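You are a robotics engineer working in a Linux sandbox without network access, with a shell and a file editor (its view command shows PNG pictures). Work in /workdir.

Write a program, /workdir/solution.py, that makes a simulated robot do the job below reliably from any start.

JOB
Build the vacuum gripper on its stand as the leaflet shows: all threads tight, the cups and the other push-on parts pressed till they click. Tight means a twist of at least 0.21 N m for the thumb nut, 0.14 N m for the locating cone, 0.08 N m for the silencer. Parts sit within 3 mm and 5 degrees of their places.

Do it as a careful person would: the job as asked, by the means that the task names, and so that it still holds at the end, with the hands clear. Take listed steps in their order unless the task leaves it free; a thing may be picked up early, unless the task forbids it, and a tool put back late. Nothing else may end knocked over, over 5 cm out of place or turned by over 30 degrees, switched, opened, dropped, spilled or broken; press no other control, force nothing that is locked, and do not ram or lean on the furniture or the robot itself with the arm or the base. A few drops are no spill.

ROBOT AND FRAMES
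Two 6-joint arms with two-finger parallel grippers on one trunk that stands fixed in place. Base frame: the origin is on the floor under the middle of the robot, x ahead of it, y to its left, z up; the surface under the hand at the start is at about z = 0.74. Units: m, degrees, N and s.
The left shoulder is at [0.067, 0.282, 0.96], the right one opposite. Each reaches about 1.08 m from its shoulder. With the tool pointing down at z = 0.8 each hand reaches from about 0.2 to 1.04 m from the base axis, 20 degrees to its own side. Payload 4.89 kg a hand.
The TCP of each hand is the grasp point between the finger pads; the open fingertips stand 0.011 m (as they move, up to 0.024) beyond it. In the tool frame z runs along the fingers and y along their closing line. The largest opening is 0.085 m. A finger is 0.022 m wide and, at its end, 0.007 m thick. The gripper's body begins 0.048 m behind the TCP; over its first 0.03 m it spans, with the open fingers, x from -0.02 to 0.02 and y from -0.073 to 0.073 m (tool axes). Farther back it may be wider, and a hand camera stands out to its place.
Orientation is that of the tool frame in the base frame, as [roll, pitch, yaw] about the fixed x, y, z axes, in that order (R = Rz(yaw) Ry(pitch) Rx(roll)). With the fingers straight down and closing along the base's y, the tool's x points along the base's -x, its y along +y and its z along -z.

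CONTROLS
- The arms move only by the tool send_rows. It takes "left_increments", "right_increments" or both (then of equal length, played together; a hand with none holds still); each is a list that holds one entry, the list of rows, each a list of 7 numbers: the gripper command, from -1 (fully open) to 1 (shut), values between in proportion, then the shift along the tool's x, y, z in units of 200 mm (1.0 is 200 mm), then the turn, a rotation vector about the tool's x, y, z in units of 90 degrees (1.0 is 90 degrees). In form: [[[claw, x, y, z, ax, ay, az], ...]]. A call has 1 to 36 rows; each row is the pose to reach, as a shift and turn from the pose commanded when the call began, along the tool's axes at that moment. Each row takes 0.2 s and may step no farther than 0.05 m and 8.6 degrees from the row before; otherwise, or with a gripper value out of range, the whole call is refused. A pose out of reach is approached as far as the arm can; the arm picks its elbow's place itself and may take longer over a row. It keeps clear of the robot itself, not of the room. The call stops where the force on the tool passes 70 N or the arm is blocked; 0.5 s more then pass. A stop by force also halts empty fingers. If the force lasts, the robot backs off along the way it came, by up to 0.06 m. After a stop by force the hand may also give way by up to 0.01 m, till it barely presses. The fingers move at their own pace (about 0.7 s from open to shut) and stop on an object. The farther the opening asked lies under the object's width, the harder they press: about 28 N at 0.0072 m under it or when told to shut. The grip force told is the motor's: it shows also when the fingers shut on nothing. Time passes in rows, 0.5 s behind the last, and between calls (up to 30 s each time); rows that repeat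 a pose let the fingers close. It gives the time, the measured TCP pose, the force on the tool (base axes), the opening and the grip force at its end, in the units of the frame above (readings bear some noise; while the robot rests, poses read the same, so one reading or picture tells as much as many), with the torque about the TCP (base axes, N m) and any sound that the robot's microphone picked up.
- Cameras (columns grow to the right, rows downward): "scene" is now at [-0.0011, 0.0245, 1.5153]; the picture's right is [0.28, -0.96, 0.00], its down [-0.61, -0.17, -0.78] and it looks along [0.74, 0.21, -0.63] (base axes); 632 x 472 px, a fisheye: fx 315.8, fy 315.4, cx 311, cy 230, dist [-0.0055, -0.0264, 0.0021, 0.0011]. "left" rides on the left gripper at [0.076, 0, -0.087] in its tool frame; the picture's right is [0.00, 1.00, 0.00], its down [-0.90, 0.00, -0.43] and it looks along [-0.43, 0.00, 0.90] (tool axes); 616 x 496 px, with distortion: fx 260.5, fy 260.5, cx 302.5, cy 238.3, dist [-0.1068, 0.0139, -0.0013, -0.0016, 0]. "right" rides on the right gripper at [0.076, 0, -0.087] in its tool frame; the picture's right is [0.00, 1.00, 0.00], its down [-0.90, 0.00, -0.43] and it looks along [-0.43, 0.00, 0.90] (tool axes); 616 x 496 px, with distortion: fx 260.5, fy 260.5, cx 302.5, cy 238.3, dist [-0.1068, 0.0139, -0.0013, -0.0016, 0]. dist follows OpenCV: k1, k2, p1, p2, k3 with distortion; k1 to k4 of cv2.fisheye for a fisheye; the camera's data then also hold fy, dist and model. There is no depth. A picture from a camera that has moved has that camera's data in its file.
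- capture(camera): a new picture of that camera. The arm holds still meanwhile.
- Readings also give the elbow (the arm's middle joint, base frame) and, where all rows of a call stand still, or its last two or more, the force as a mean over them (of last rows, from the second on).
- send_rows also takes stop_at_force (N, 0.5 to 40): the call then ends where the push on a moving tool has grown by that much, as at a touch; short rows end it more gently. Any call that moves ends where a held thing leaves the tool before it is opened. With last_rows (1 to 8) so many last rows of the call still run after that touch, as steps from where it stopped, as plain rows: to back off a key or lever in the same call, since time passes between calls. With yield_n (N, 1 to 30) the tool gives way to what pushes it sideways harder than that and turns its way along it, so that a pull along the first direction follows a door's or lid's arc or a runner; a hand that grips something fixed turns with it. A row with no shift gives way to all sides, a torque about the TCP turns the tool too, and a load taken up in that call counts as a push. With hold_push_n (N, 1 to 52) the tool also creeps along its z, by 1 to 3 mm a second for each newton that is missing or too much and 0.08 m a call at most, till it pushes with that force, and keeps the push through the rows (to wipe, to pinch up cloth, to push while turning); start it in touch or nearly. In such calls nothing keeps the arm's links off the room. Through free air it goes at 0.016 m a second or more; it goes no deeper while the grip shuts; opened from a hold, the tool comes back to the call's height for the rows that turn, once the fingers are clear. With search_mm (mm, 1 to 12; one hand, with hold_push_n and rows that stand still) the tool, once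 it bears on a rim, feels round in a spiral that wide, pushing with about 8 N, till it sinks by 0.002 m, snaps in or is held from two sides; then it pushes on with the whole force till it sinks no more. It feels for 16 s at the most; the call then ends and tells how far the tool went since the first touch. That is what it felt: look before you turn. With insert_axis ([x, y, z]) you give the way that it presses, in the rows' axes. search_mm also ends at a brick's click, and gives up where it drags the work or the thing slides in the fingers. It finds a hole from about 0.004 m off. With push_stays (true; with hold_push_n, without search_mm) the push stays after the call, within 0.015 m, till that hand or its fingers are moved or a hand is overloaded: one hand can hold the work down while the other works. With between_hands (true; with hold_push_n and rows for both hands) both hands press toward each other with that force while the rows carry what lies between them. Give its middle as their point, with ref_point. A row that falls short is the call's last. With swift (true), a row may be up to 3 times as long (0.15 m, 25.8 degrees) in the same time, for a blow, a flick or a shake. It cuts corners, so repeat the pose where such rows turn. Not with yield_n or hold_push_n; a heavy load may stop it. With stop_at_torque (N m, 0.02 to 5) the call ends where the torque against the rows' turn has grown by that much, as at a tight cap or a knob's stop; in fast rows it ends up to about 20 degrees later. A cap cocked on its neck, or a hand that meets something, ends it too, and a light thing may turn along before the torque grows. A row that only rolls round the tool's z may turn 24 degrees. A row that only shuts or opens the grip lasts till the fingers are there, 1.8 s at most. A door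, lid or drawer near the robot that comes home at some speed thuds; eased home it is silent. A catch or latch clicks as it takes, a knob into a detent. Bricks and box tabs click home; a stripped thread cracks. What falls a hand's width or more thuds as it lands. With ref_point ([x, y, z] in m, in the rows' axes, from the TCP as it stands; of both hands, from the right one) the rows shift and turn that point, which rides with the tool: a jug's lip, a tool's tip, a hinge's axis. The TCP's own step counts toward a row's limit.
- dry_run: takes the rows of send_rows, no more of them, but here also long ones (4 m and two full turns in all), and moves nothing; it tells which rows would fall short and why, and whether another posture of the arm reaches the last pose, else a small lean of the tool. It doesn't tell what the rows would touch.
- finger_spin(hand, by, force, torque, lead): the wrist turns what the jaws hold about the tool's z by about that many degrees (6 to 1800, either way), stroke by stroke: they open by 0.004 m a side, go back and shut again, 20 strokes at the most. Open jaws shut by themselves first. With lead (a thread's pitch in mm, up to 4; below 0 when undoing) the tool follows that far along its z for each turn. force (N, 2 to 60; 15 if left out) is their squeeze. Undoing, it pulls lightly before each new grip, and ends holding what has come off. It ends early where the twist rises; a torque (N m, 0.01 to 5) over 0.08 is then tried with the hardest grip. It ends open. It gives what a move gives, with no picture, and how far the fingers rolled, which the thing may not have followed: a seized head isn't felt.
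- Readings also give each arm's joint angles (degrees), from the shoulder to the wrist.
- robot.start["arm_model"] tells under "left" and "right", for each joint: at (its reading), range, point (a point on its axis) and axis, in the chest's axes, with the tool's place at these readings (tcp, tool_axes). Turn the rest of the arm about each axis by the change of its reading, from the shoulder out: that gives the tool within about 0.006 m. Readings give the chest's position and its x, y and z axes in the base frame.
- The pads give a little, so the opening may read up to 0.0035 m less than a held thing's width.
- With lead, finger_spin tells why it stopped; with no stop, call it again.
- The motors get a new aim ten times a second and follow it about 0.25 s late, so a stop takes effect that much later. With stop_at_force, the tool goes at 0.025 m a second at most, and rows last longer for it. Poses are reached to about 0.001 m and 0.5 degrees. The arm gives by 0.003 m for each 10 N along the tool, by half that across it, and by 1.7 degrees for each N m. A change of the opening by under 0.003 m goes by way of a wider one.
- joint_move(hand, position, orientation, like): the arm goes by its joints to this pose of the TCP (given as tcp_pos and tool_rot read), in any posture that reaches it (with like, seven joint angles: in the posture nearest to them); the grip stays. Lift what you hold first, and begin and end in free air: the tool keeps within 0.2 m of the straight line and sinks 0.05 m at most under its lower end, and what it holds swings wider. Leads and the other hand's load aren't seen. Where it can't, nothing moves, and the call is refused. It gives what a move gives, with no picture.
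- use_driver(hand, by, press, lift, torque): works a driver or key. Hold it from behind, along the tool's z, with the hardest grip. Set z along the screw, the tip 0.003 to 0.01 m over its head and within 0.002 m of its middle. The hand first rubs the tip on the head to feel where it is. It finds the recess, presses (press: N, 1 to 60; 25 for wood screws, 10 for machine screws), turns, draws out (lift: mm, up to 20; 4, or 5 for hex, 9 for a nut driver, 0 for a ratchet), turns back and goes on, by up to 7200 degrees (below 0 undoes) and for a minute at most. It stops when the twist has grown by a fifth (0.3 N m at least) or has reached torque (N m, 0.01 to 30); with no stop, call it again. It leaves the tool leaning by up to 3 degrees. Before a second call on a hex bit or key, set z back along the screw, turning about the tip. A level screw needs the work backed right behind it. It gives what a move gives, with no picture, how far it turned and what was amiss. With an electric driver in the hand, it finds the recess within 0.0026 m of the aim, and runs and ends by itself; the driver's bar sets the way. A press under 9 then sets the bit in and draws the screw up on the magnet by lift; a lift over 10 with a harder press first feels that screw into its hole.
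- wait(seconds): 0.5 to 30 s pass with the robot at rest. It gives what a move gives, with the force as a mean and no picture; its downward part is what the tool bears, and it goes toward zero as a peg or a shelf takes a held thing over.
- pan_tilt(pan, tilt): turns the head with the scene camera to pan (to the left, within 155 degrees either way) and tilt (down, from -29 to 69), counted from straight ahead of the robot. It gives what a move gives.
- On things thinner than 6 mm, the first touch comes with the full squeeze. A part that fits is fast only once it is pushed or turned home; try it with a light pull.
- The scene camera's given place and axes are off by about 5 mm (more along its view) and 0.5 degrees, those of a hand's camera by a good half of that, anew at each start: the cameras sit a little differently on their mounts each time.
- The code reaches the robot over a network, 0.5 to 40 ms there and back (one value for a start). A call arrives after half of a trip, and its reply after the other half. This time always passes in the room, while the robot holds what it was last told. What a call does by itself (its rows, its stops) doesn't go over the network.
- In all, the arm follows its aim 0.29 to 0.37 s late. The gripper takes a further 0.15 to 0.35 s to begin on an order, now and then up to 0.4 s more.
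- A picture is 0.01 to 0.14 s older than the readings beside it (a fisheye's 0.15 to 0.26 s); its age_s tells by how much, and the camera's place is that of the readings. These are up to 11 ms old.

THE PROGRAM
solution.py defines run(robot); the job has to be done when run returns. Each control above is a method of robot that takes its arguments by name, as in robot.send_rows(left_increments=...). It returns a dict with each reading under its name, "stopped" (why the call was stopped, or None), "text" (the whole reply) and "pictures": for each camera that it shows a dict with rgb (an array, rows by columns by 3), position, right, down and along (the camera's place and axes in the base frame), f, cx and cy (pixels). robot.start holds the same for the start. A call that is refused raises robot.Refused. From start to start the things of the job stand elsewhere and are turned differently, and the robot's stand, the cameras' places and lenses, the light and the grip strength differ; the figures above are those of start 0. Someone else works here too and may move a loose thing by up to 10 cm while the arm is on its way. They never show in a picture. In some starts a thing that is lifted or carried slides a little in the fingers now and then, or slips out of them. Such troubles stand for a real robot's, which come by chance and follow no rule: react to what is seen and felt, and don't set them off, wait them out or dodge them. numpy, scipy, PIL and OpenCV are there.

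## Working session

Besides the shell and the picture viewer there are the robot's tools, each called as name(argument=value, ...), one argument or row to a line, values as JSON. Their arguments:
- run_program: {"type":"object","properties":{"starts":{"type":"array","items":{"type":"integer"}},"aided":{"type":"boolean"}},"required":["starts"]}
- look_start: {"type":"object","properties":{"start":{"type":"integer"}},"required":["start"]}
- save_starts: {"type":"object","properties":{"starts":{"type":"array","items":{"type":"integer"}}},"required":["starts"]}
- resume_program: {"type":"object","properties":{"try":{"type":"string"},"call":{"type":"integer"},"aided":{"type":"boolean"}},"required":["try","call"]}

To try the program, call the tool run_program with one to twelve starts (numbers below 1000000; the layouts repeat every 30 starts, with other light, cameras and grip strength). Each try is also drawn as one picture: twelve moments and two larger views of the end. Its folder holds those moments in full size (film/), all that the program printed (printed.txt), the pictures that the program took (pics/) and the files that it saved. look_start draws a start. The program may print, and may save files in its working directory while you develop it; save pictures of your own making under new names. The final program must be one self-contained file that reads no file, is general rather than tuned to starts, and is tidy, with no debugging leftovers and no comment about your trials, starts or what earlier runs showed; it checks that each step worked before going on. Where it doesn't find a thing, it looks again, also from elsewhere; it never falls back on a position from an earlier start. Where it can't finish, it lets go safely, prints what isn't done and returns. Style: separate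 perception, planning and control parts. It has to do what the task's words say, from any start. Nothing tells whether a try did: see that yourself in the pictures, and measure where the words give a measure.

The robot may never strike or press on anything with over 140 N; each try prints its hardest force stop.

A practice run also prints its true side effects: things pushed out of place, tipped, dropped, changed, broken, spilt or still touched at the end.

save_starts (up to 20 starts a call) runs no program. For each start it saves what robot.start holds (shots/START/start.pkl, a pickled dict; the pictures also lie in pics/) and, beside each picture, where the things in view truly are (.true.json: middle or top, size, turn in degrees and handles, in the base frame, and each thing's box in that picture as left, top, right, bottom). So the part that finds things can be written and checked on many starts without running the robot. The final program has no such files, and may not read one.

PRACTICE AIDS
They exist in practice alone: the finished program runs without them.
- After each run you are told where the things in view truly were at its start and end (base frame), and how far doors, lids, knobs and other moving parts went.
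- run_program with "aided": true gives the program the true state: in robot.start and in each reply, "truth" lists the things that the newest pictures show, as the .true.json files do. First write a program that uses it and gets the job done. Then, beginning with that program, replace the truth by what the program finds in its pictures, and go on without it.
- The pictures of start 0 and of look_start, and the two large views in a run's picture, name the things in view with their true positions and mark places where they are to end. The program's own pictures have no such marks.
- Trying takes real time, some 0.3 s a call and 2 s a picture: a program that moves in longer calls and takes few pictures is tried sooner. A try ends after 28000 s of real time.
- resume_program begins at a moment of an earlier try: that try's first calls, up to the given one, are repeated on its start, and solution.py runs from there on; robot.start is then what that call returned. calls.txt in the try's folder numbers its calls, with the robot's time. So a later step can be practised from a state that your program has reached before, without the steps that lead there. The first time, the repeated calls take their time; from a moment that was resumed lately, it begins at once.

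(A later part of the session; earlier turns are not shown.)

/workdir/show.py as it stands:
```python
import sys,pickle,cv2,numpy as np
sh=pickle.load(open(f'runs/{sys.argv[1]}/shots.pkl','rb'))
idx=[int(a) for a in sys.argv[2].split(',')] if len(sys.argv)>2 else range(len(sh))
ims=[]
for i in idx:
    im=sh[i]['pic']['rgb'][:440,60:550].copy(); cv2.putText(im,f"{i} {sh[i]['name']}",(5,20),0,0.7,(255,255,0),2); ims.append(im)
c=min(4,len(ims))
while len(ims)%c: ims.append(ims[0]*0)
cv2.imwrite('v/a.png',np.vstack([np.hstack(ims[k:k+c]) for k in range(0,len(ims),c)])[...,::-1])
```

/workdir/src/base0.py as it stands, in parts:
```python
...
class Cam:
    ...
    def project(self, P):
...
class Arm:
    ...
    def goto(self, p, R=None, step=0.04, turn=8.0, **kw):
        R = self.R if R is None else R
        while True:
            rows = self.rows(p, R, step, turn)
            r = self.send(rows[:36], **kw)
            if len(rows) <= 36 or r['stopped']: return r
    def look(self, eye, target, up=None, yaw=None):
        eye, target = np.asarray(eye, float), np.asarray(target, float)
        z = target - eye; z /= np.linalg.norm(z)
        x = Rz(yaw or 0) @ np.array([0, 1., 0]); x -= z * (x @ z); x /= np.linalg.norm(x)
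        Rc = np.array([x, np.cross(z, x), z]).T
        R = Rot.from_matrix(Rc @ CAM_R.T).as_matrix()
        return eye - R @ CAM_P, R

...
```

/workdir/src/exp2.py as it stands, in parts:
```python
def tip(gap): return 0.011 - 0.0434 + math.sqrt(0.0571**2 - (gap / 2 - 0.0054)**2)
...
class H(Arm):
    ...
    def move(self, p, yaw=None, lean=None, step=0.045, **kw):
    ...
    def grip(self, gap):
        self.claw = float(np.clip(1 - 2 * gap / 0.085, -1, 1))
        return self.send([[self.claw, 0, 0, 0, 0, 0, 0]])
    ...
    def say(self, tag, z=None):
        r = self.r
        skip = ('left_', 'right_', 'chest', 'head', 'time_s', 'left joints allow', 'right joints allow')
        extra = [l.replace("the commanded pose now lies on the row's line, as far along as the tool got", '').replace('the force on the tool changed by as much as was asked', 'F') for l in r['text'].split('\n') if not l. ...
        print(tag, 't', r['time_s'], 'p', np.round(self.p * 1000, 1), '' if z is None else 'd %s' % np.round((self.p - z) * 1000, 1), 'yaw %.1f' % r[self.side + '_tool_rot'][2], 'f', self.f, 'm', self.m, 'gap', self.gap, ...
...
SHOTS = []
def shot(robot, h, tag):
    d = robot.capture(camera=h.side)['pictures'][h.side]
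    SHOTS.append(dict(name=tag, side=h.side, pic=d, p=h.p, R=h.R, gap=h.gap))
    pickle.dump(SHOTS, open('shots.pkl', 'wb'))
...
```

View /workdir/v/a.png

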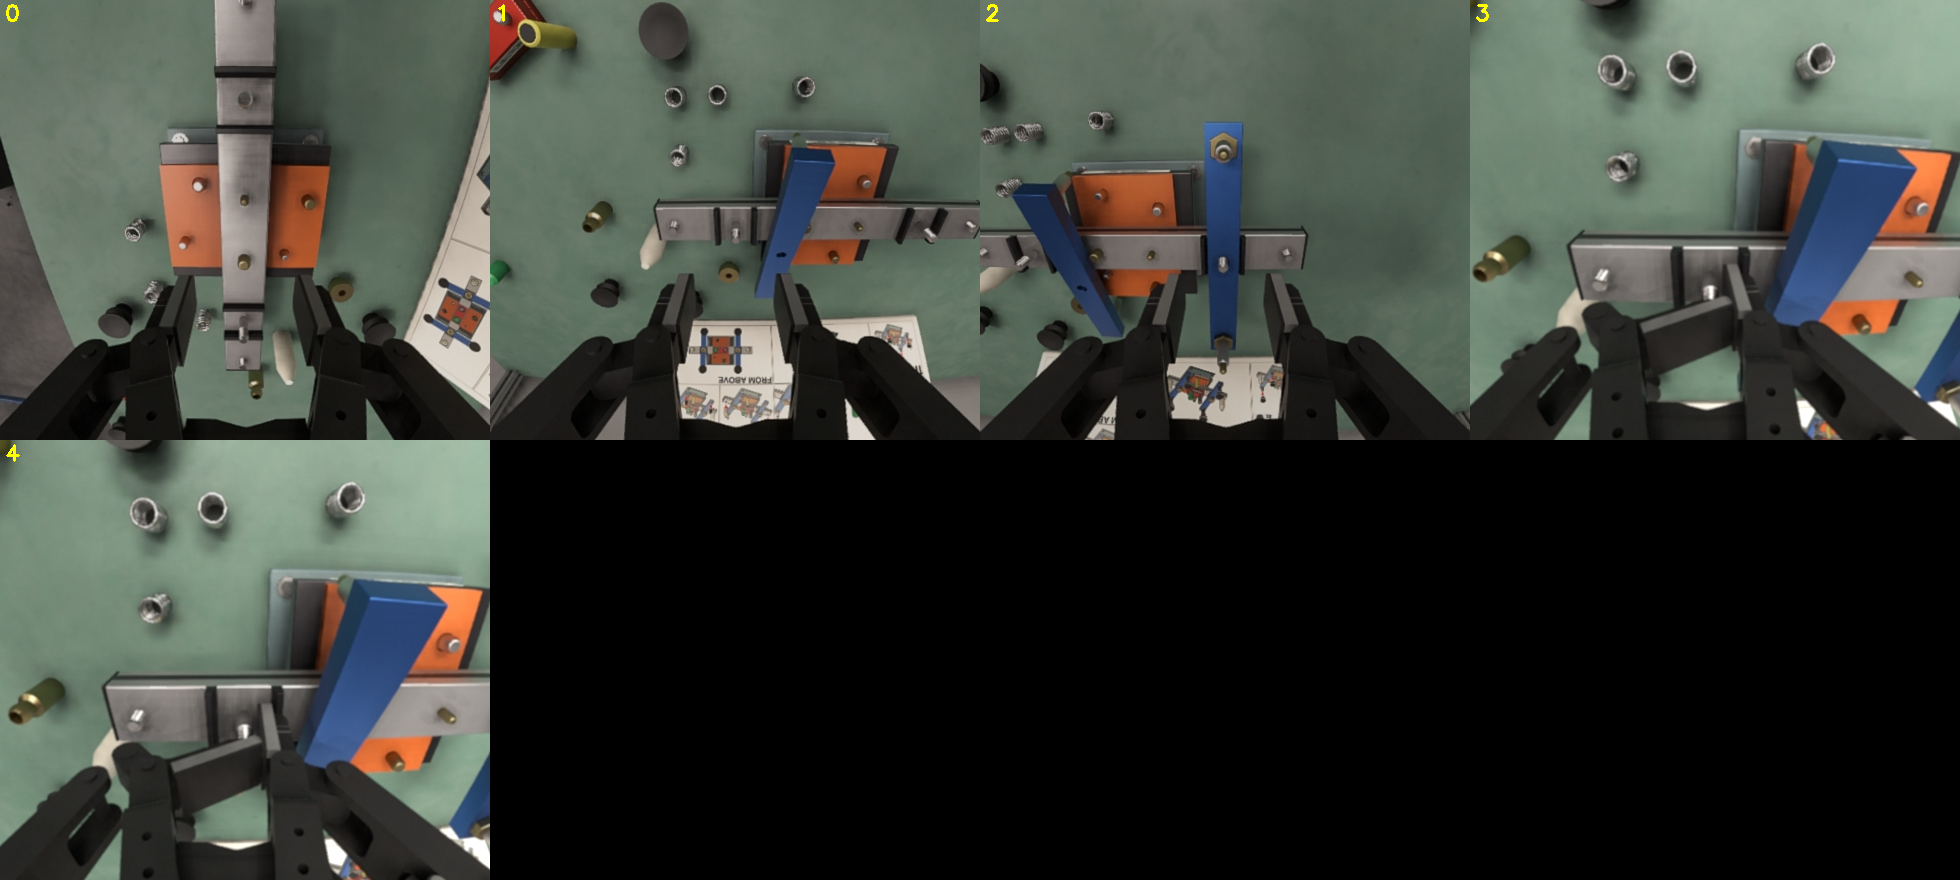

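```bash
cd /workdir; ls runs/011_start0/film runs/011_start0/pics; python3 -c "
import cv2,glob,numpy as np
fs=sorted(glob.glob('runs/011_start0/film/*.png'))
ims=[cv2.resize(cv2.imread(fs[i])[170:340,400:632],None,fx=3,fy=3,interpolation=cv2.INTER_CUBIC) for i in (0,2,8,9,10,11)]
cv2.imwrite('v/a.png',np.vstack([np.hstack(ims[:2]),np.hstack(ims[2:4]),np.hstack(ims[4:])]))"
```

```text
runs/011_start0/film:
00_0s.png
01_13s.png
02_24s.png
03_37s.png
04_65s.png
05_78s.png
06_86s.png
07_99s.png
08_112s.png
09_125s.png
10_141s.png
11_161s.png

runs/011_start0/pics:
000_left.json
000_left.png
000_right.json
000_right.png
000_scene.json
000_scene.png
034_left.json
034_left.png
052_left.json
052_left.png
070_left.json
070_left.png
088_right.json
088_right.png
090_right.json
090_right.png
```

View /workdir/v/a.png

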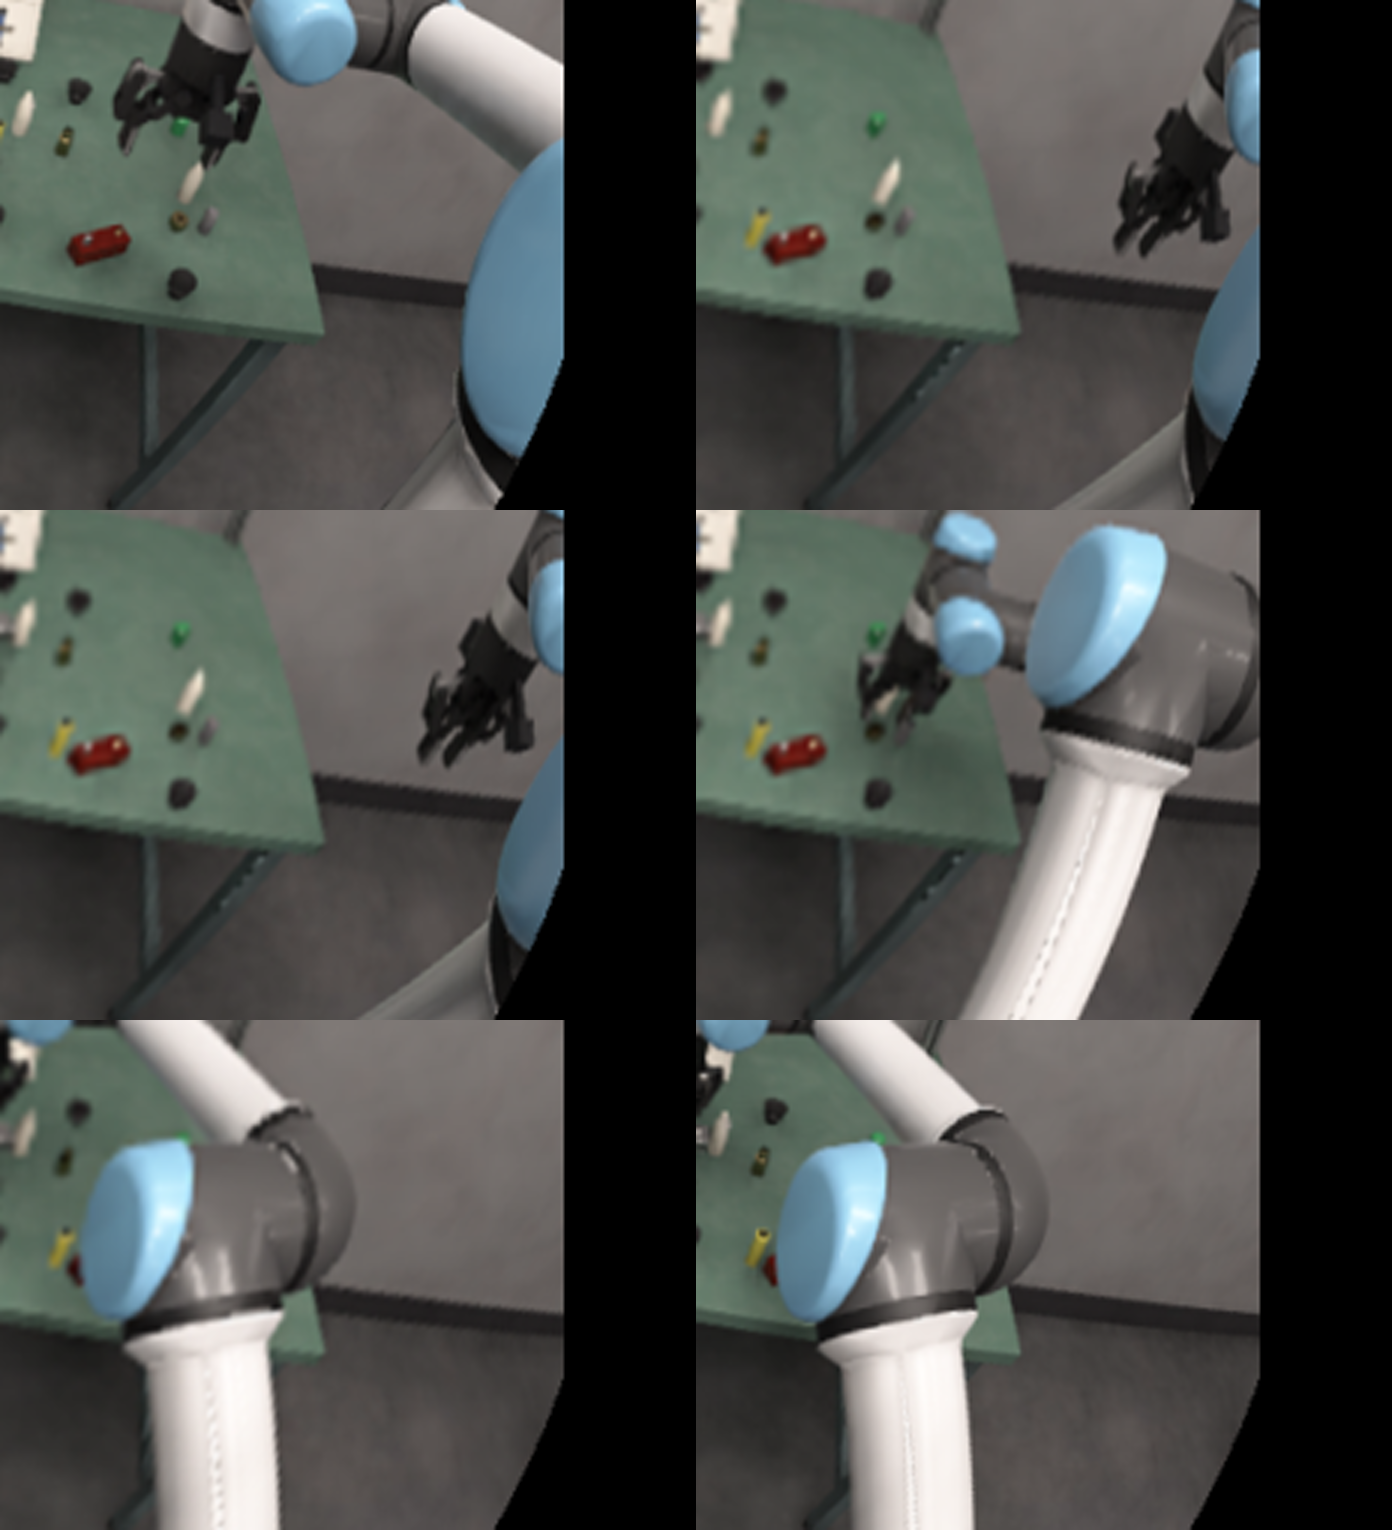

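```bash
cd /workdir; cat > src/exp1.py <<'EOF'

def run(robot):
    L, R = H(robot, 'left'), H(robot, 'right')
    R.say('start'); print(R.claw)
    at = np.array([.7637, -.3703, .74]); p = at + [0, 0, .004 + tip(.0277)]
    R.move([*R.cp[:2], max(R.cp[2], .95)]); R.say('up')
    R.move([*p[:2], .95], 0, (0, 0)); R.say('over'); shot(robot, R, 'over')
    R.grip(.0477); R.say('open'); shot(robot, R, 'open')
    R.move(p + [0, 0, .03], 0, (0, 0)); R.say('hover', p); shot(robot, R, 'hover')
    R.move(p, 0, (0, 0), step=.01); R.say('at', p); shot(robot, R, 'at')
    R.grip(0); R.say('grip', p); shot(robot, R, 'grip')
EOF
cat src/base0.py src/exp2.py src/exp1.py > solution.py
```

```text
(no output)
```

resume_program(
  try="011_start0",
  call=56,
  aided=true,
)

```text
start 0: the program ran to its end; ended at 133 s after 11 calls; force stops 0; side effects: vg nut0 is still touched; picture: runs/012_start0/film.png
truly, at the start (base frame, m): gripper beam middle [0.886, 0.223, 0.766], turned 28.0 degrees; cross arm middle [0.819, 0.397, 0.766], turned -89.0 degrees; coil spring middle [0.754, -0.093, 0.752], turned -35.0 degrees; coil spring middle [0.746, 0.023, 0.752], turned 106.0 degrees; cross arm middle [0.88, 0.476, 0.766], turned 101.0 degrees; coil spring middle [0.753, -0.054, 0.752], turned -11.0 degrees; coil spring middle [0.809, -0.096, 0.752], turned 6.0 degrees; thumb nut middle [0.764, -0.37, 0.75], turned -78.0 degrees; locating cone middle [0.825, -0.391, 0.775], turned 2.0 degrees; bellows cup middle [1.022, -0.104, 0.755], turned 116.0 degrees; bellows cup middle [1.003, -0.225, 0.755], turned -47.0 degrees; thumb nut middle [0.966, -0.047, 0.75], turned -74.0 degrees; locating cone middle [0.908, -0.133, 0.775], turned 163.0 degrees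; bellows cup middle [0.645, -0.359, 0.755], turned -123.0 degrees; bellows cup middle [0.704, -0.094, 0.755], turned 91.0 degrees; vacuum ejector middle [0.696, -0.247, 0.759], turned 118.0 degrees
truly, at the end (base frame, m): gripper beam middle [0.855, 0.05, 0.811], turned -90.0 degrees; cross arm middle [0.8, -0.041, 0.822], turned -90.0 degrees; coil spring middle [0.744, -0.112, 0.752], turned -60.0 degrees; coil spring middle [0.746, 0.023, 0.752], turned 106.0 degrees; cross arm middle [0.771, 0.111, 0.801], turned 177.0 degrees; coil spring middle [0.753, -0.054, 0.752], turned -11.0 degrees; coil spring middle [0.809, -0.096, 0.752], turned 6.0 degrees; thumb nut middle [0.764, -0.374, 0.751], turned -79.0 degrees; locating cone middle [0.825, -0.391, 0.775], turned 2.0 degrees; bellows cup middle [1.022, -0.104, 0.755], turned 116.0 degrees; bellows cup middle [1.003, -0.225, 0.755], turned -47.0 degrees; thumb nut middle [0.966, -0.047, 0.75], turned -74.0 degrees; locating cone middle [0.908, -0.133, 0.775], turned 163.0 degrees; bellows cup middle [0.645, -0.359, 0.755], turned -123.0 degrees; bellows cup middle [0.704, -0.094, 0.755], turned 91.0 degrees; vacuum ejector middle [0.696, -0.247, 0.759], turned 118.0 degrees
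start t 118.8 p [ 501.2 -548.2 1051.3]  yaw -179.9 f [ 0.1  0.4 -0.1] m [-0.01 -0.01  0.01] gap 0.0336 0.1 
0.2094117647058824
up t 119.8 p [ 501.1 -548.3 1051.3]  yaw -179.9 f [-0.5 -0.3  0.2] m [-0.02 -0.02 -0.02] gap 0.0336 0.1 
over t 122.2 p [ 763.1 -368.9  951.7]  yaw -179.9 f [ 0.   1.3 -0.3] m [ 0.01  0.01 -0.01] gap 0.0336 0.1 
open t 123.7 p [ 763.  -369.   951.9]  yaw -179.9 f [-0.5 -0.7  0. ] m [ 0.03  0.03 -0.01] gap 0.0476 0.0 
hover t 125.3 p [ 764.  -373.3  798.3] d [ 0.3 -3.  30.2] yaw -179.9 f [0.  0.9 0. ] m [-0.01 -0.04  0.  ] gap 0.0476 0.2 
at t 126.8 p [ 764.9 -368.7  771.4] d [1.2 1.6 3.3] yaw 179.9 f [0.4 1.6 7.4] m [-0.24 -0.03 -0.01] gap 0.0536 1.0 
grip t 132.5 p [ 763.7 -369.7  767. ] d [ 0.   0.6 -1.1] yaw 179.9 f [ 0.2  0.9 -0.5] m [-0.03 -0.01  0.03] gap 0.0327 11.0
```

```bash
cd /workdir; python3 show.py 012_start0; tail -12 runs/012_start0/calls.txt
```

```text
56 118.8 s send_rows
57 119.8 s send_rows
58 122.2 s send_rows
59 122.2 s capture
60 123.7 s send_rows
61 123.8 s capture
62 125.3 s send_rows
63 125.3 s capture
64 126.8 s send_rows
65 126.8 s capture
66 132.5 s send_rows
67 132.5 s capture
```

View /workdir/v/a.png

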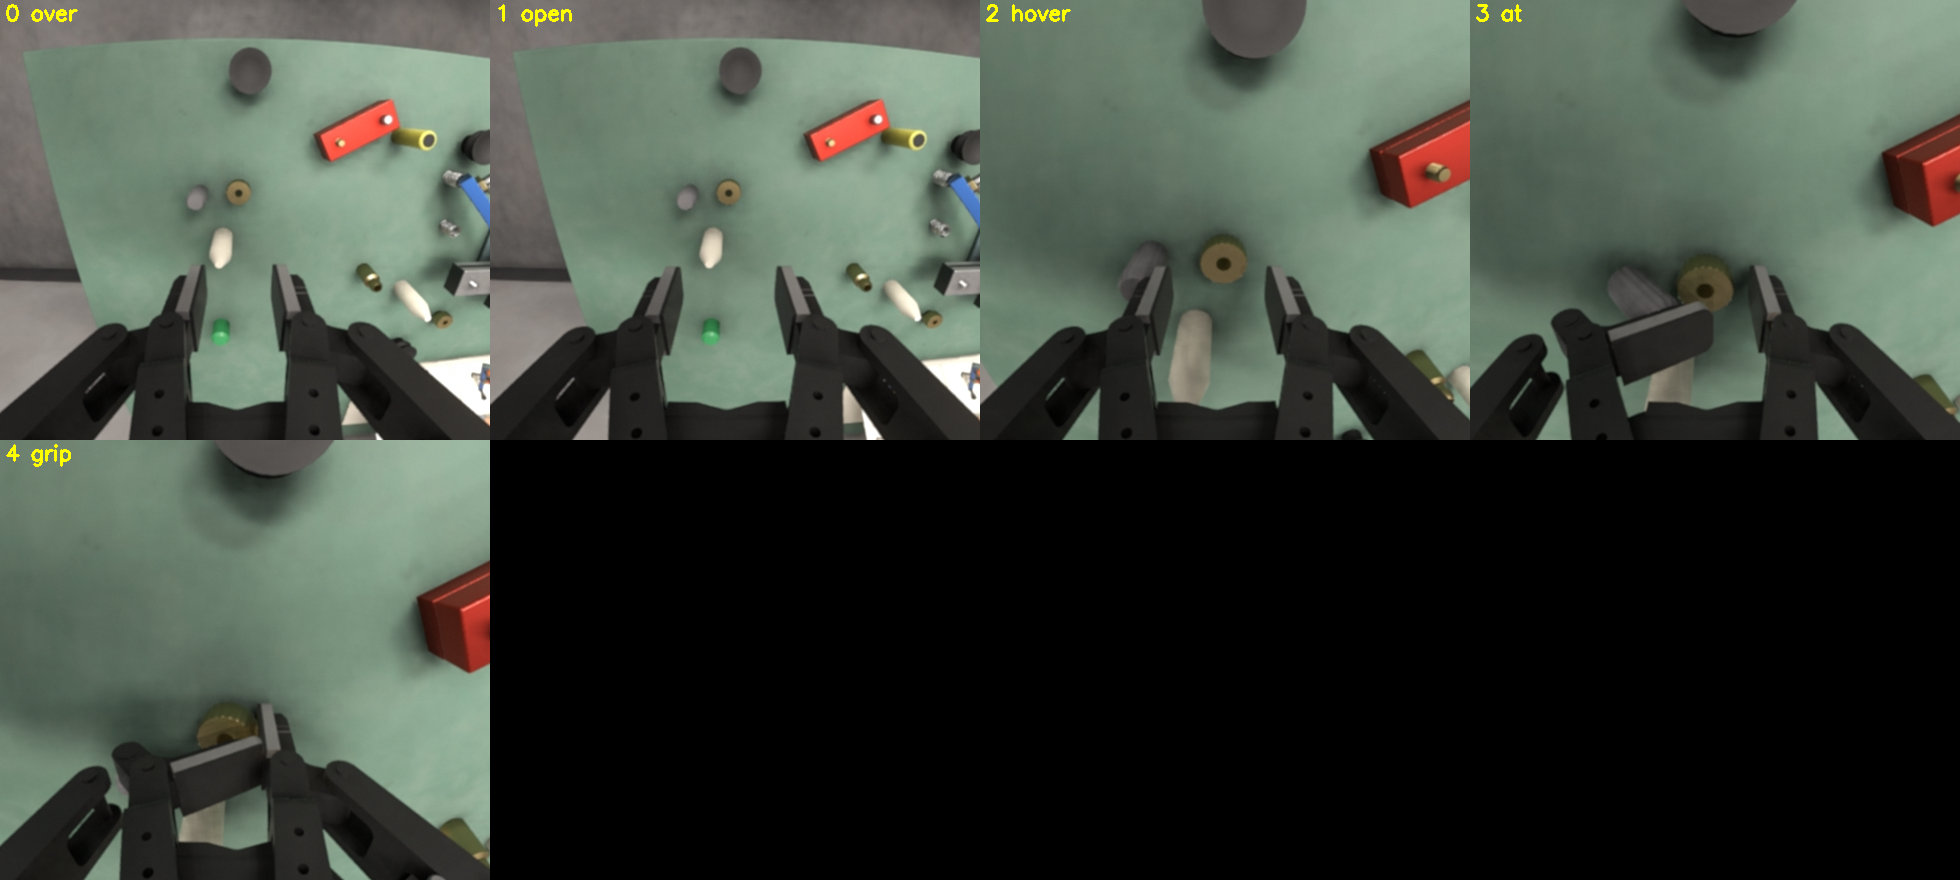

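```bash
cd /workdir
cat runs/007_start0/printed.txt | cut -c1-200; cat runs/008_start0/printed.txt | cut -c1-200 | head -70; sed -n '/def fine/,/return/p' runs/007_start0/solution.py
```

```text
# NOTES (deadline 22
/workdir/runs/007_start0 ['.link', 'solution.py', 'printed.txt', 'pics']
  fine [-0.7  0.1  1.9] [ 0.1  0.1 -0. ]
  fine [ 0.6 -0.6 -0.4] [-0.  0. -0.]
  fine [ 0.1  0.4 -0.1] [-0.  0. -0.]
dict_keys([])
0.0003 [ 0.2  0.  -1.2]
0.0003 [ 1.2  0.2 -0.2]
-0.0003 [-0.1  0.   0. ]
-0.0003 [-1.   0.5  0.1]
0.001 [ 0.5  1.2 -0.1]
-0.001 [ 0.6 -1.   0.1]
grip t 13.1 p [679.2 219.6 773.7] f [ 0.3  0.1 -0.1] m [ 0.04  0.01 -0.03] gap 0.0851 0.2 ["left joints allow a turn about the tool's z of: [180.0, -170.0]"]
touch 0.0110 t 15.4 p [679.8 219.5 750.7] f [0.1 0.  0.6] m [ 0.03 -0.02  0.04] gap 0.0851 0.3 ["left joints allow a turn about the tool's z of: [180.0, -170.0]", "stopped in row 9 (left hand): the fo
grip t 17.8 p [678.9 219.6 774.4] f [0.9 0.3 0.4] m [0.01 0.02 0.04] gap 0.0605 0.0 ["left joints allow a turn about the tool's z of: [180.0, -170.0]"]
touch 0.0190 t 19.6 p [680.1 219.8 759. ] f [-0.2 -1.7  1.4] m [ 0.    0.02 -0.02] gap 0.0605 0.1 ["left joints allow a turn about the tool's z of: [180.0, -170.0]", "stopped in row 6 (left hand): the
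grip t 21.8 p [679.7 220.5 773.6] f [0.4 0.6 0.2] m [ 0.01  0.04 -0.02] gap 0.0402 0.0 ["left joints allow a turn about the tool's z of: [180.0, -170.0]"]
touch 0.0228 t 23.4 p [679.9 220.5 762.5] f [ 0.3 -0.6 -0.3] m [0. 0. 0.] gap 0.0402 0.1 ["left joints allow a turn about the tool's z of: [180.0, -170.0]", "stopped in row 6 (left hand): the force on
grip t 25.6 p [679.6 220.6 775. ] f [1.  0.7 0. ] m [0.   0.   0.01] gap 0.0249 0.0 ["left joints allow a turn about the tool's z of: [180.0, -170.0]"]
touch 0.0243 t 27.2 p [680.2 219.4 763.9] f [-0.2  0.   0.7] m [-0.01  0.   -0.01] gap 0.0249 0.0 ["left joints allow a turn about the tool's z of: [180.0, -170.0]", "stopped in row 5 (left hand): the
grip t 29.6 p [681.  219.8 775. ] f [-0.8  0.6  0.5] m [0.   0.02 0.05] gap 0.0 20.2 ["left joints allow a turn about the tool's z of: [180.0, -170.0]"]
touch 0.0244 t 31.2 p [680.2 220.3 763.9] f [ 0.5 -0.3  1. ] m [-0.01 -0.01  0.01] gap 0.0 20.0 ["left joints allow a turn about the tool's z of: [180.0, -170.0]", "stopped in row 5 (left hand): the f
  fine [ 1.2  -0.5  -0.49] [ 0.05 -0.09  0.3 ]
  fine [ 0.2   0.5  -0.29] [-0.04 -0.14 -0.2 ]
  fine [-0.8   0.    0.71] [-0.04 -0.14 -0.2 ]
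down t 40.4 p [886.5 222.4 773. ] f [0.  0.6 0.5] m [0.   0.02 0.01] gap 0.0594 0.0 ["left joints allow a turn about the tool's z of: [200.0, -140.0]"]
  fine [ 0.1   0.1  -0.59] [ 0.05 -0.09 -0.2 ]
  fine [0.   0.   0.51] [ 0.05 -0.09  0.3 ]
  fine [0.   0.   0.51] [ 0.05 -0.09 -0.2 ]
grip t 45.3 p [886.1 222.2 773.9] f [-0.8 -0.6  0.1] m [0.31 0.04 0.09] gap 0.0361 27.8 ["left joints allow a turn about the tool's z of: [200.0, -140.0]"]
lift t 46.4 p [888.3 223.  862.5] f [ 0.4 -0.2 -4.9] m [ 0.   -0.03  0.02] gap 0.0361 27.6 ["left joints allow a turn about the tool's z of: [200.0, -140.0]"]
wait t 47.9 p [888.4 222.9 862.8] f [ 0.1  0.5 -5.5] m [ 0.   -0.01  0.01] gap 0.0361 27.8 []
  fine [0.3  0.2  0.51] [ 0.1  0.1 -0.1]
  fine [ 0.4   0.4  -0.39] [-0.3  0.  -0.1]
  fine [-0.3  -1.    0.01] [ 0.1  0.2 -0.1]
hover t 54.3 p [854.7  48.9 837.3] f [ 0.2 -0.2 -5.2] m [-0.03 -0.02 -0.05] gap 0.0361 27.7 ["left joints allow a turn about the tool's z of: [100.0, -240.0]"]
insert t 57.3 p [854.7  50.5 820.2] f [-0.1  1.7 -4.1] m [ 0.08 -0.06  0.04] gap 0.0361 27.8 ["left joints allow a turn about the tool's z of: [100.0, -240.0]", "stopped in row 12 (left hand): the for
expected 0.8172924590945668
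push t 59.7 p [855.1  50.5 820.1] f [-6.5  4.3 14.7] m [0.09 0.12 0.  ] gap 0.0361 27.5 ["left joints allow a turn about the tool's z of: [100.0, -240.0]"]
open t 61.8 p [855.2  50.5 820.3] f [-0.4  0.3 -0.3] m [-0.03  0.02 -0.02] gap 0.0509 0.1 ["left joints allow a turn about the tool's z of: [100.0, -240.0]"]
dict_keys(['stopped', 'text', 'time_s', 'left_tcp_pos', 'left_tool_rot', 'left_ft_force', 'left_moment', 'left_finger_gap', 'left_gripper_force', 'left_joint angles', 'left_elbow', 'right_tcp_pos', 'r
taken
zero
   [-0.1, -0.1, -0.1, -0.1, -0.1, -0.1, -0.1, -0.1]
   [-0.3, -0.3, -0.3, -0.3, -0.3, -0.3, -0.3, -0.3]
   [-0.0, -0.0, -0.0, -0.0, -0.0, -0.0, -0.0, -0.0]
   [0.1, 0.1, 0.1, 0.1, 0.1, 0.1, 0.1, 0.1]
x+
   [0.0, 0.0, 0.0, 0.0, 0.0, 0.2, 0.2, 0.8, 0.6, 0.6, 1.3, 1.3, 2.1, 2.0]
   [0.0, 0.0, 0.0, 1.6, 1.6, 1.5, 1.5, 0.7, 0.9, 1.0, -0.0, 0.2, 1.0, 0.7]
   [0.0, 0.0, 0.0, -0.1, 0.0, -0.9, -0.9, 0.0, -1.0, -1.1, -0.3, -0.2, -0.1, 0.0]
   [0.0, 0.0, 0.0, 0.0, 0.0, 0.0, 0.0, 0.0, 0.0, 0.0, 0.0, 0.0, 0.0, 0.0]
x-
   [-0.1, -0.1, -0.1, -0.1, -1.7, -1.6, -1.6, -1.6, -1.6, -1.6, -1.6, -2.7, -2.6, -3.1]
   [0.1, 0.1, 0.1, 0.1, 0.1, 0.1, 0.1, 0.1, 0.1, 0.1, 0.1, 0.1, 0.3, -0.4]
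   [0.0, 0.0, 0.0, 0.0, 0.0, 0.1, 0.0, 0.1, 0.1, 0.0, 0.1, -0.2, -0.3, -0.5]
   [0.0, 0.0, 0.0, 0.0, 0.0, 0.0, 0.0, 0.0, 0.0, 0.0, 0.0, 0.0, 0.0, 0.0]
y+
   [0.0, 0.6, 0.6, 0.6, 0.6, -0.0, -0.0, -0.0, -0.1, -0.0, 0.7, 0.5, 0.5, -0.1]
   [0.0, 0.7, 0.6, 0.6, 0.6, 1.5, 1.5, 1.5, 2.7, 2.6, 3.0, 2.8, 2.8, 3.5]
   [0.0, 0.1, 0.1, 0.1, 0.1, 0.1, 0.1, 0.1, 0.1, -0.2, 0.9, 0.7, 0.8, 0.7]
   [0.0, 0.0, 0.0, 0.0, 0.0, 0.0, 0.0, 0.0, 0.0, 0.0, 0.0, 0.0, 0.0, 0.0]
y-
   [-0.0, -0.0, -0.0, -0.0, -0.0, -0.0, -0.0, -0.0, 0.1, 0.2, 0.2, 0.2, 0.2, 0.2]
   [-0.2, -0.2, -0.2, -1.2, -1.5, -1.5, -1.5, -1.5, -2.8, -2.5, -2.5, -2.5, -2.5, -2.5]
   [-0.2, -0.2, -0.2, -1.0, -0.7, -0.7, -0.7, -0.7, -0.5, -0.4, -0.4, -0.4, -0.4, -0.4]
   [0.0, 0.0, 0.0, 0.0, 0.0, 0.0, 0.0, 0.0, 0.0, 0.0, 0.0, 0.0, 0.0, 0.0]
z+
   [0.2, -0.1, 0.0, 0.5, 0.7, 0.7, 0.8, 0.7, 0.9, 0.7, 0.7, 0.7]
   [0.3, 0.2, 0.2, -0.4, -0.5, -0.6, -0.3, -0.5, -0.5, -0.7, -0.5, -0.7]
   [1.4, 3.7, 5.6, 7.7, 9.7, 11.9, 13.8, 15.7, 17.5, 19.6, 21.6, 23.6]
   [0.0, 0.0, 0.0, 0.0, 0.0, 0.0, 0.0, 0.0, 0.0, 0.0, 0.0, 0.0]
z-
   [-0.9, -0.7, -0.8, -0.8, -0.8, -0.6, 0.1, -0.7, -0.5, 0.1, 0.4, -0.3]
   [-0.6, -0.7, -0.4, -0.6, -0.4, -0.4, 0.1, 0.1, -0.2, 0.7, 0.7, -0.2]
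   [-1.7, -3.7, -5.8, -8.6, -9.6, -11.7, -13.7, -15.6, -17.6, -19.6, -21.6, -23.8]
   [0.0, 0.0, 0.0, 0.0, 0.0, 0.0, 0.0, 0.0, 0.0, 0.0, 0.0, 0.0]
z+ long
   [-0.2, -0.1, 0.5, 0.2, 0.3, 1.2, 0.4, 0.5, 0.4, -0.2, -1.0, 0.4]
   [0.2, 0.0, -0.4, -0.3, -0.3, 0.4, -0.4, -0.5, -0.2, 0.5, -0.2, -0.2]
   [2.0, 3.8, 6.1, 8.0, 10.0, 12.1, 14.9, 16.9, 19.1, 19.7, 21.9, 23.8]
   [0.0, 0.0, 0.0, 0.0, 0.0, 0.0, 0.0, 0.0, 0.0, 0.0, 0.0, 0.0]
roll
   [0.0, 0.0, -1.3, -0.8, -0.9, -0.9, -1.0, -0.9, -0.9, -1.0, -1.0, -1.0]
   [0.0, 0.0, -0.1, 0.7, 0.4, 0.5, 0.6, 0.5, 0.4, 0.6, 0.6, 0.6]
   [0.0, 0.0, -0.1, 0.1, 0.2, 0.2, 0.2, 0.2, 0.2, 0.1, 0.2, 0.2]
   [0.0, 0.0, 0.0, 0.5, 0.5, 0.5, 0.5, 0.5, 0.9, 1.0, 1.0, 1.0]
    def fine(self, p, yaw, lean=(0, 0), n=3, verbose=False):
        for i in range(n):
            self.move(p, yaw, lean)
            e = self.err(p, ori(yaw, lean))
            if verbose: print('  fine', *e)
            if np.abs(e[0]).max() < 0.3 and np.abs(e[1]).max() < 0.15: break
    def grip(self, gap):
        self.claw = float(np.clip(1 - 2 * gap / 0.085, -1, 1))
        return self.send([[self.claw, 0, 0, 0, 0, 0, 0]])
```

```bash
cd /workdir; cat > src/exp1.py <<'EOF'

def run(robot):
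    L, R = H(robot, 'left'), H(robot, 'right')
    c = np.array([.62, .10, .95])
    L.move(c, 90, (0, 0))
    p, Rr = R.look([.62, -.14, 1.0], [.62, .1, 1.0], yaw=90)
    print(p, Rr)
    R.move([.55, -.3, 1.05], 90)
    R.goto(p, Rr); R.say('look')
    for yaw, gaps in ((90, (.085, .05, .03, 0)), (0, (.03,)), (-90, (.03,))):
        L.move(c, yaw, (0, 0))
        for g in gaps:
            L.grip(g); shot(robot, R, 'g%.3f' % g); SHOTS[-1].update(op=L.p, oR=L.R, ogap=L.gap)
    pickle.dump(SHOTS, open('shots.pkl', 'wb'))
EOF
cat src/base0.py src/exp2.py src/exp1.py > solution.py
```

```text
(no output)
```

run_program(
  starts=[0,1],
)

```text
start 0: the program ran to its end; ended at 24 s after 18 calls; force stops 0; side effects: none; picture: runs/013_start0/film.png
truly, at the start (base frame, m): gripper beam middle [0.886, 0.223, 0.766], turned 28.0 degrees; cross arm middle [0.819, 0.397, 0.766], turned -89.0 degrees; coil spring middle [0.754, -0.093, 0.752], turned -35.0 degrees; coil spring middle [0.746, 0.023, 0.752], turned 106.0 degrees; cross arm middle [0.88, 0.476, 0.766], turned 101.0 degrees; coil spring middle [0.753, -0.054, 0.752], turned -11.0 degrees; coil spring middle [0.809, -0.096, 0.752], turned 6.0 degrees; thumb nut middle [0.764, -0.37, 0.75], turned -78.0 degrees; locating cone middle [0.825, -0.391, 0.775], turned 2.0 degrees; bellows cup middle [1.022, -0.104, 0.755], turned 116.0 degrees; bellows cup middle [1.003, -0.225, 0.755], turned -47.0 degrees; thumb nut middle [0.966, -0.047, 0.75], turned -74.0 degrees; locating cone middle [0.908, -0.133, 0.775], turned 163.0 degrees; bellows cup middle [0.645, -0.359, 0.755], turned -123.0 degrees; bellows cup middle [0.704, -0.094, 0.755], turned 91.0 degrees; vacuum ejector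 middle [0.696, -0.247, 0.759], turned 118.0 degrees
truly, at the end (base frame, m): gripper beam middle [0.886, 0.223, 0.766], turned 28.0 degrees; cross arm middle [0.819, 0.397, 0.766], turned -89.0 degrees; coil spring middle [0.754, -0.093, 0.752], turned -35.0 degrees; coil spring middle [0.746, 0.023, 0.752], turned 106.0 degrees; cross arm middle [0.88, 0.476, 0.766], turned 101.0 degrees; coil spring middle [0.753, -0.054, 0.752], turned -11.0 degrees; coil spring middle [0.809, -0.096, 0.752], turned 6.0 degrees; thumb nut middle [0.764, -0.37, 0.75], turned -78.0 degrees; locating cone middle [0.825, -0.391, 0.775], turned 2.0 degrees; bellows cup middle [1.022, -0.104, 0.755], turned 116.0 degrees; bellows cup middle [1.003, -0.225, 0.755], turned -47.0 degrees; thumb nut middle [0.966, -0.047, 0.75], turned -74.0 degrees; locating cone middle [0.908, -0.133, 0.775], turned 163.0 degrees; bellows cup middle [0.645, -0.359, 0.755], turned -123.0 degrees; bellows cup middle [0.704, -0.094, 0.755], turned 91.0 degrees; vacuum ejector middle [0.696, -0.247, 0.759], turned 118.0 degrees
[ 0.62       -0.02877618  1.03121318] [[ 0.         -1.          0.        ]
 [-0.42993358  0.          0.90286052]
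 [-0.90286052  0.         -0.42993358]]
look t 9.1 p [ 618.   -26.3 1032.3]  yaw -90.2 f [0.5 1.6 0. ] m [ 0.05 -0.01  0.02] gap 0.0851 0.1

start 1: the program ran to its end; ended at 25 s after 18 calls; force stops 0; side effects: none; picture: runs/013_start1/film.png
truly, at the start (base frame, m): gripper beam middle [0.865, 0.3, 0.766], turned -2.0 degrees; cross arm middle [0.989, 0.405, 0.766], turned -89.0 degrees; coil spring middle [0.732, 0.043, 0.752], turned 114.0 degrees; coil spring middle [0.849, 0.192, 0.752], turned -125.0 degrees; cross arm middle [0.826, 0.514, 0.766], turned 86.0 degrees; coil spring middle [0.961, 0.176, 0.752], turned 178.0 degrees; coil spring middle [0.749, -0.414, 0.752], turned -168.0 degrees; thumb nut middle [0.67, -0.357, 0.75], turned -6.0 degrees; locating cone middle [0.895, -0.347, 0.775], turned -74.0 degrees; bellows cup middle [0.888, -0.101, 0.755], turned -176.0 degrees; bellows cup middle [1.119, -0.35, 0.755], turned 112.0 degrees; thumb nut middle [0.85, -0.298, 0.75], turned 139.0 degrees; locating cone middle [0.727, -0.233, 0.775], turned -152.0 degrees; bellows cup middle [1.053, -0.23, 0.755], turned -167.0 degrees; bellows cup middle [0.814, -0.504, 0.755], turned 147.0 degrees; vacuum ejector middle [0.959, -0.519, 0.759], turned -65.0 degrees
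truly, at the end (base frame, m): gripper beam middle [0.865, 0.3, 0.766], turned -2.0 degrees; cross arm middle [0.989, 0.405, 0.766], turned -89.0 degrees; coil spring middle [0.732, 0.043, 0.752], turned 114.0 degrees; coil spring middle [0.849, 0.192, 0.752], turned -125.0 degrees; cross arm middle [0.826, 0.514, 0.766], turned 86.0 degrees; coil spring middle [0.961, 0.176, 0.752], turned 178.0 degrees; coil spring middle [0.749, -0.414, 0.752], turned -168.0 degrees; thumb nut middle [0.67, -0.357, 0.75], turned -6.0 degrees; locating cone middle [0.895, -0.347, 0.775], turned -74.0 degrees; thumb nut middle [0.85, -0.298, 0.75], turned 139.0 degrees; locating cone middle [0.727, -0.233, 0.775], turned -152.0 degrees; bellows cup middle [0.814, -0.504, 0.755], turned 147.0 degrees; vacuum ejector middle [0.959, -0.519, 0.759], turned -65.0 degrees; silencer middle [0.687, -0.505, 0.76], turned 114.0 degrees; part sensor middle [0.808, -0.249, 0.768], turned 100.0 degrees; air coupling middle [0.8, -0.293, 0.763], turned -9.0 degrees
[ 0.62       -0.02877618  1.03121318] [[ 0.         -1.          0.        ]
 [-0.42993358  0.          0.90286052]
 [-0.90286052  0.         -0.42993358]]
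look t 9.2 p [ 619.8  -28.1 1029.5]  yaw -89.8 f [-0.7  0.6 -0.5] m [-0.03  0.   -0.02] gap 0.0851 0.0
```

```bash
cd /workdir; ls -la --time-style=full-iso runs/01[34]*/pics/*.png | awk '{print $7,$9}'; python3 show.py 013_start0
```

```text
00:00:00.000000000 runs/013_start0/pics/000_left.png
00:00:00.000000000 runs/013_start0/pics/000_right.png
00:00:00.000000000 runs/013_start0/pics/000_scene.png
00:00:00.000000000 runs/013_start0/pics/007_right.png
00:00:00.000000000 runs/013_start0/pics/010_right.png
00:00:00.000000000 runs/013_start0/pics/012_right.png
00:00:00.000000000 runs/013_start0/pics/014_right.png
00:00:00.000000000 runs/013_start0/pics/018_right.png
00:00:00.000000000 runs/013_start0/pics/022_right.png
00:00:00.000000000 runs/013_start1/pics/000_left.png
00:00:00.000000000 runs/013_start1/pics/000_right.png
00:00:00.000000000 runs/013_start1/pics/000_scene.png
00:00:00.000000000 runs/013_start1/pics/007_right.png
00:00:00.000000000 runs/013_start1/pics/010_right.png
00:00:00.000000000 runs/013_start1/pics/012_right.png
00:00:00.000000000 runs/013_start1/pics/014_right.png
00:00:00.000000000 runs/013_start1/pics/018_right.png
00:00:00.000000000 runs/013_start1/pics/022_right.png
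```

View /workdir/v/a.png

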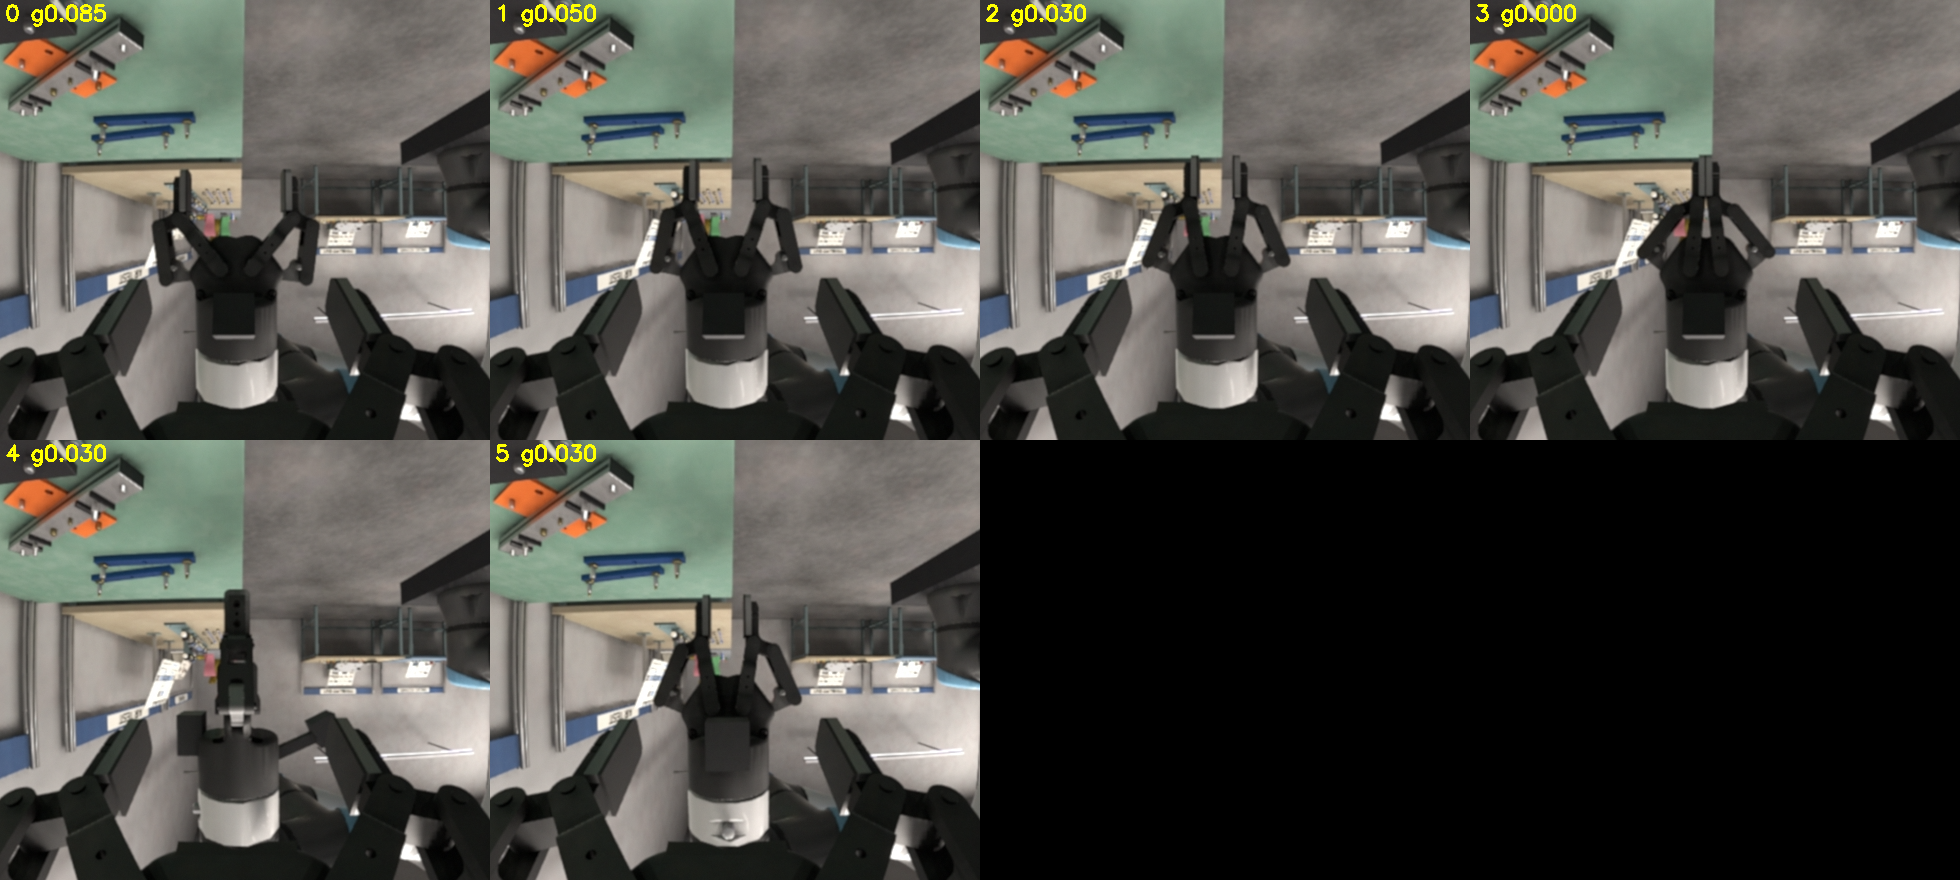

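```bash
cd /workdir; cat > t8.py <<'EOF'
import sys; sys.path.insert(0,'src')
from base0 import *
sh=pickle.load(open('runs/013_start0/shots.pkl','rb'))
ims=[]
for i,ax in ((0,1),(1,1),(2,1),(4,0)):
    s=sh[i]; c=Cam(s['pic']); S=2.4
    u,v=np.meshgrid(np.arange(-100,100,1/S),np.arange(-170,40,1/S))
    P=np.zeros(u.shape+(3,)); P[...,ax]=u/1000; P[...,2]=v/1000
    q=c.project(P@s['oR'].T+s['op']).astype(np.float32)
    im=cv2.remap(c.rgb,q[...,0],q[...,1],cv2.INTER_CUBIC); im=np.clip((im/255.)**.5*255,0,255).astype(np.uint8)
    for k in range(-100,100,20):
        cv2.line(im,(int((k+100)*S),0),(int((k+100)*S),600),(255,255,0) if k else (255,0,0),1); cv2.putText(im,str(k),(int((k+100)*S)+2,12),0,.4,(255,0,0),1)
    for k in range(-160,40,20):
        cv2.line(im,(0,int((k+170)*S)),(600,int((k+170)*S)),(255,255,0) if k else (255,0,0),1); cv2.putText(im,str(k),(2,int((k+170)*S)-2),0,.4,(255,0,0),1)
    ims.append(im)
cv2.imwrite('v/a.png',np.vstack([np.hstack(ims[:2]),np.hstack(ims[2:])])[...,::-1])
EOF
python3 t8.py
```

```text
(no output)
```

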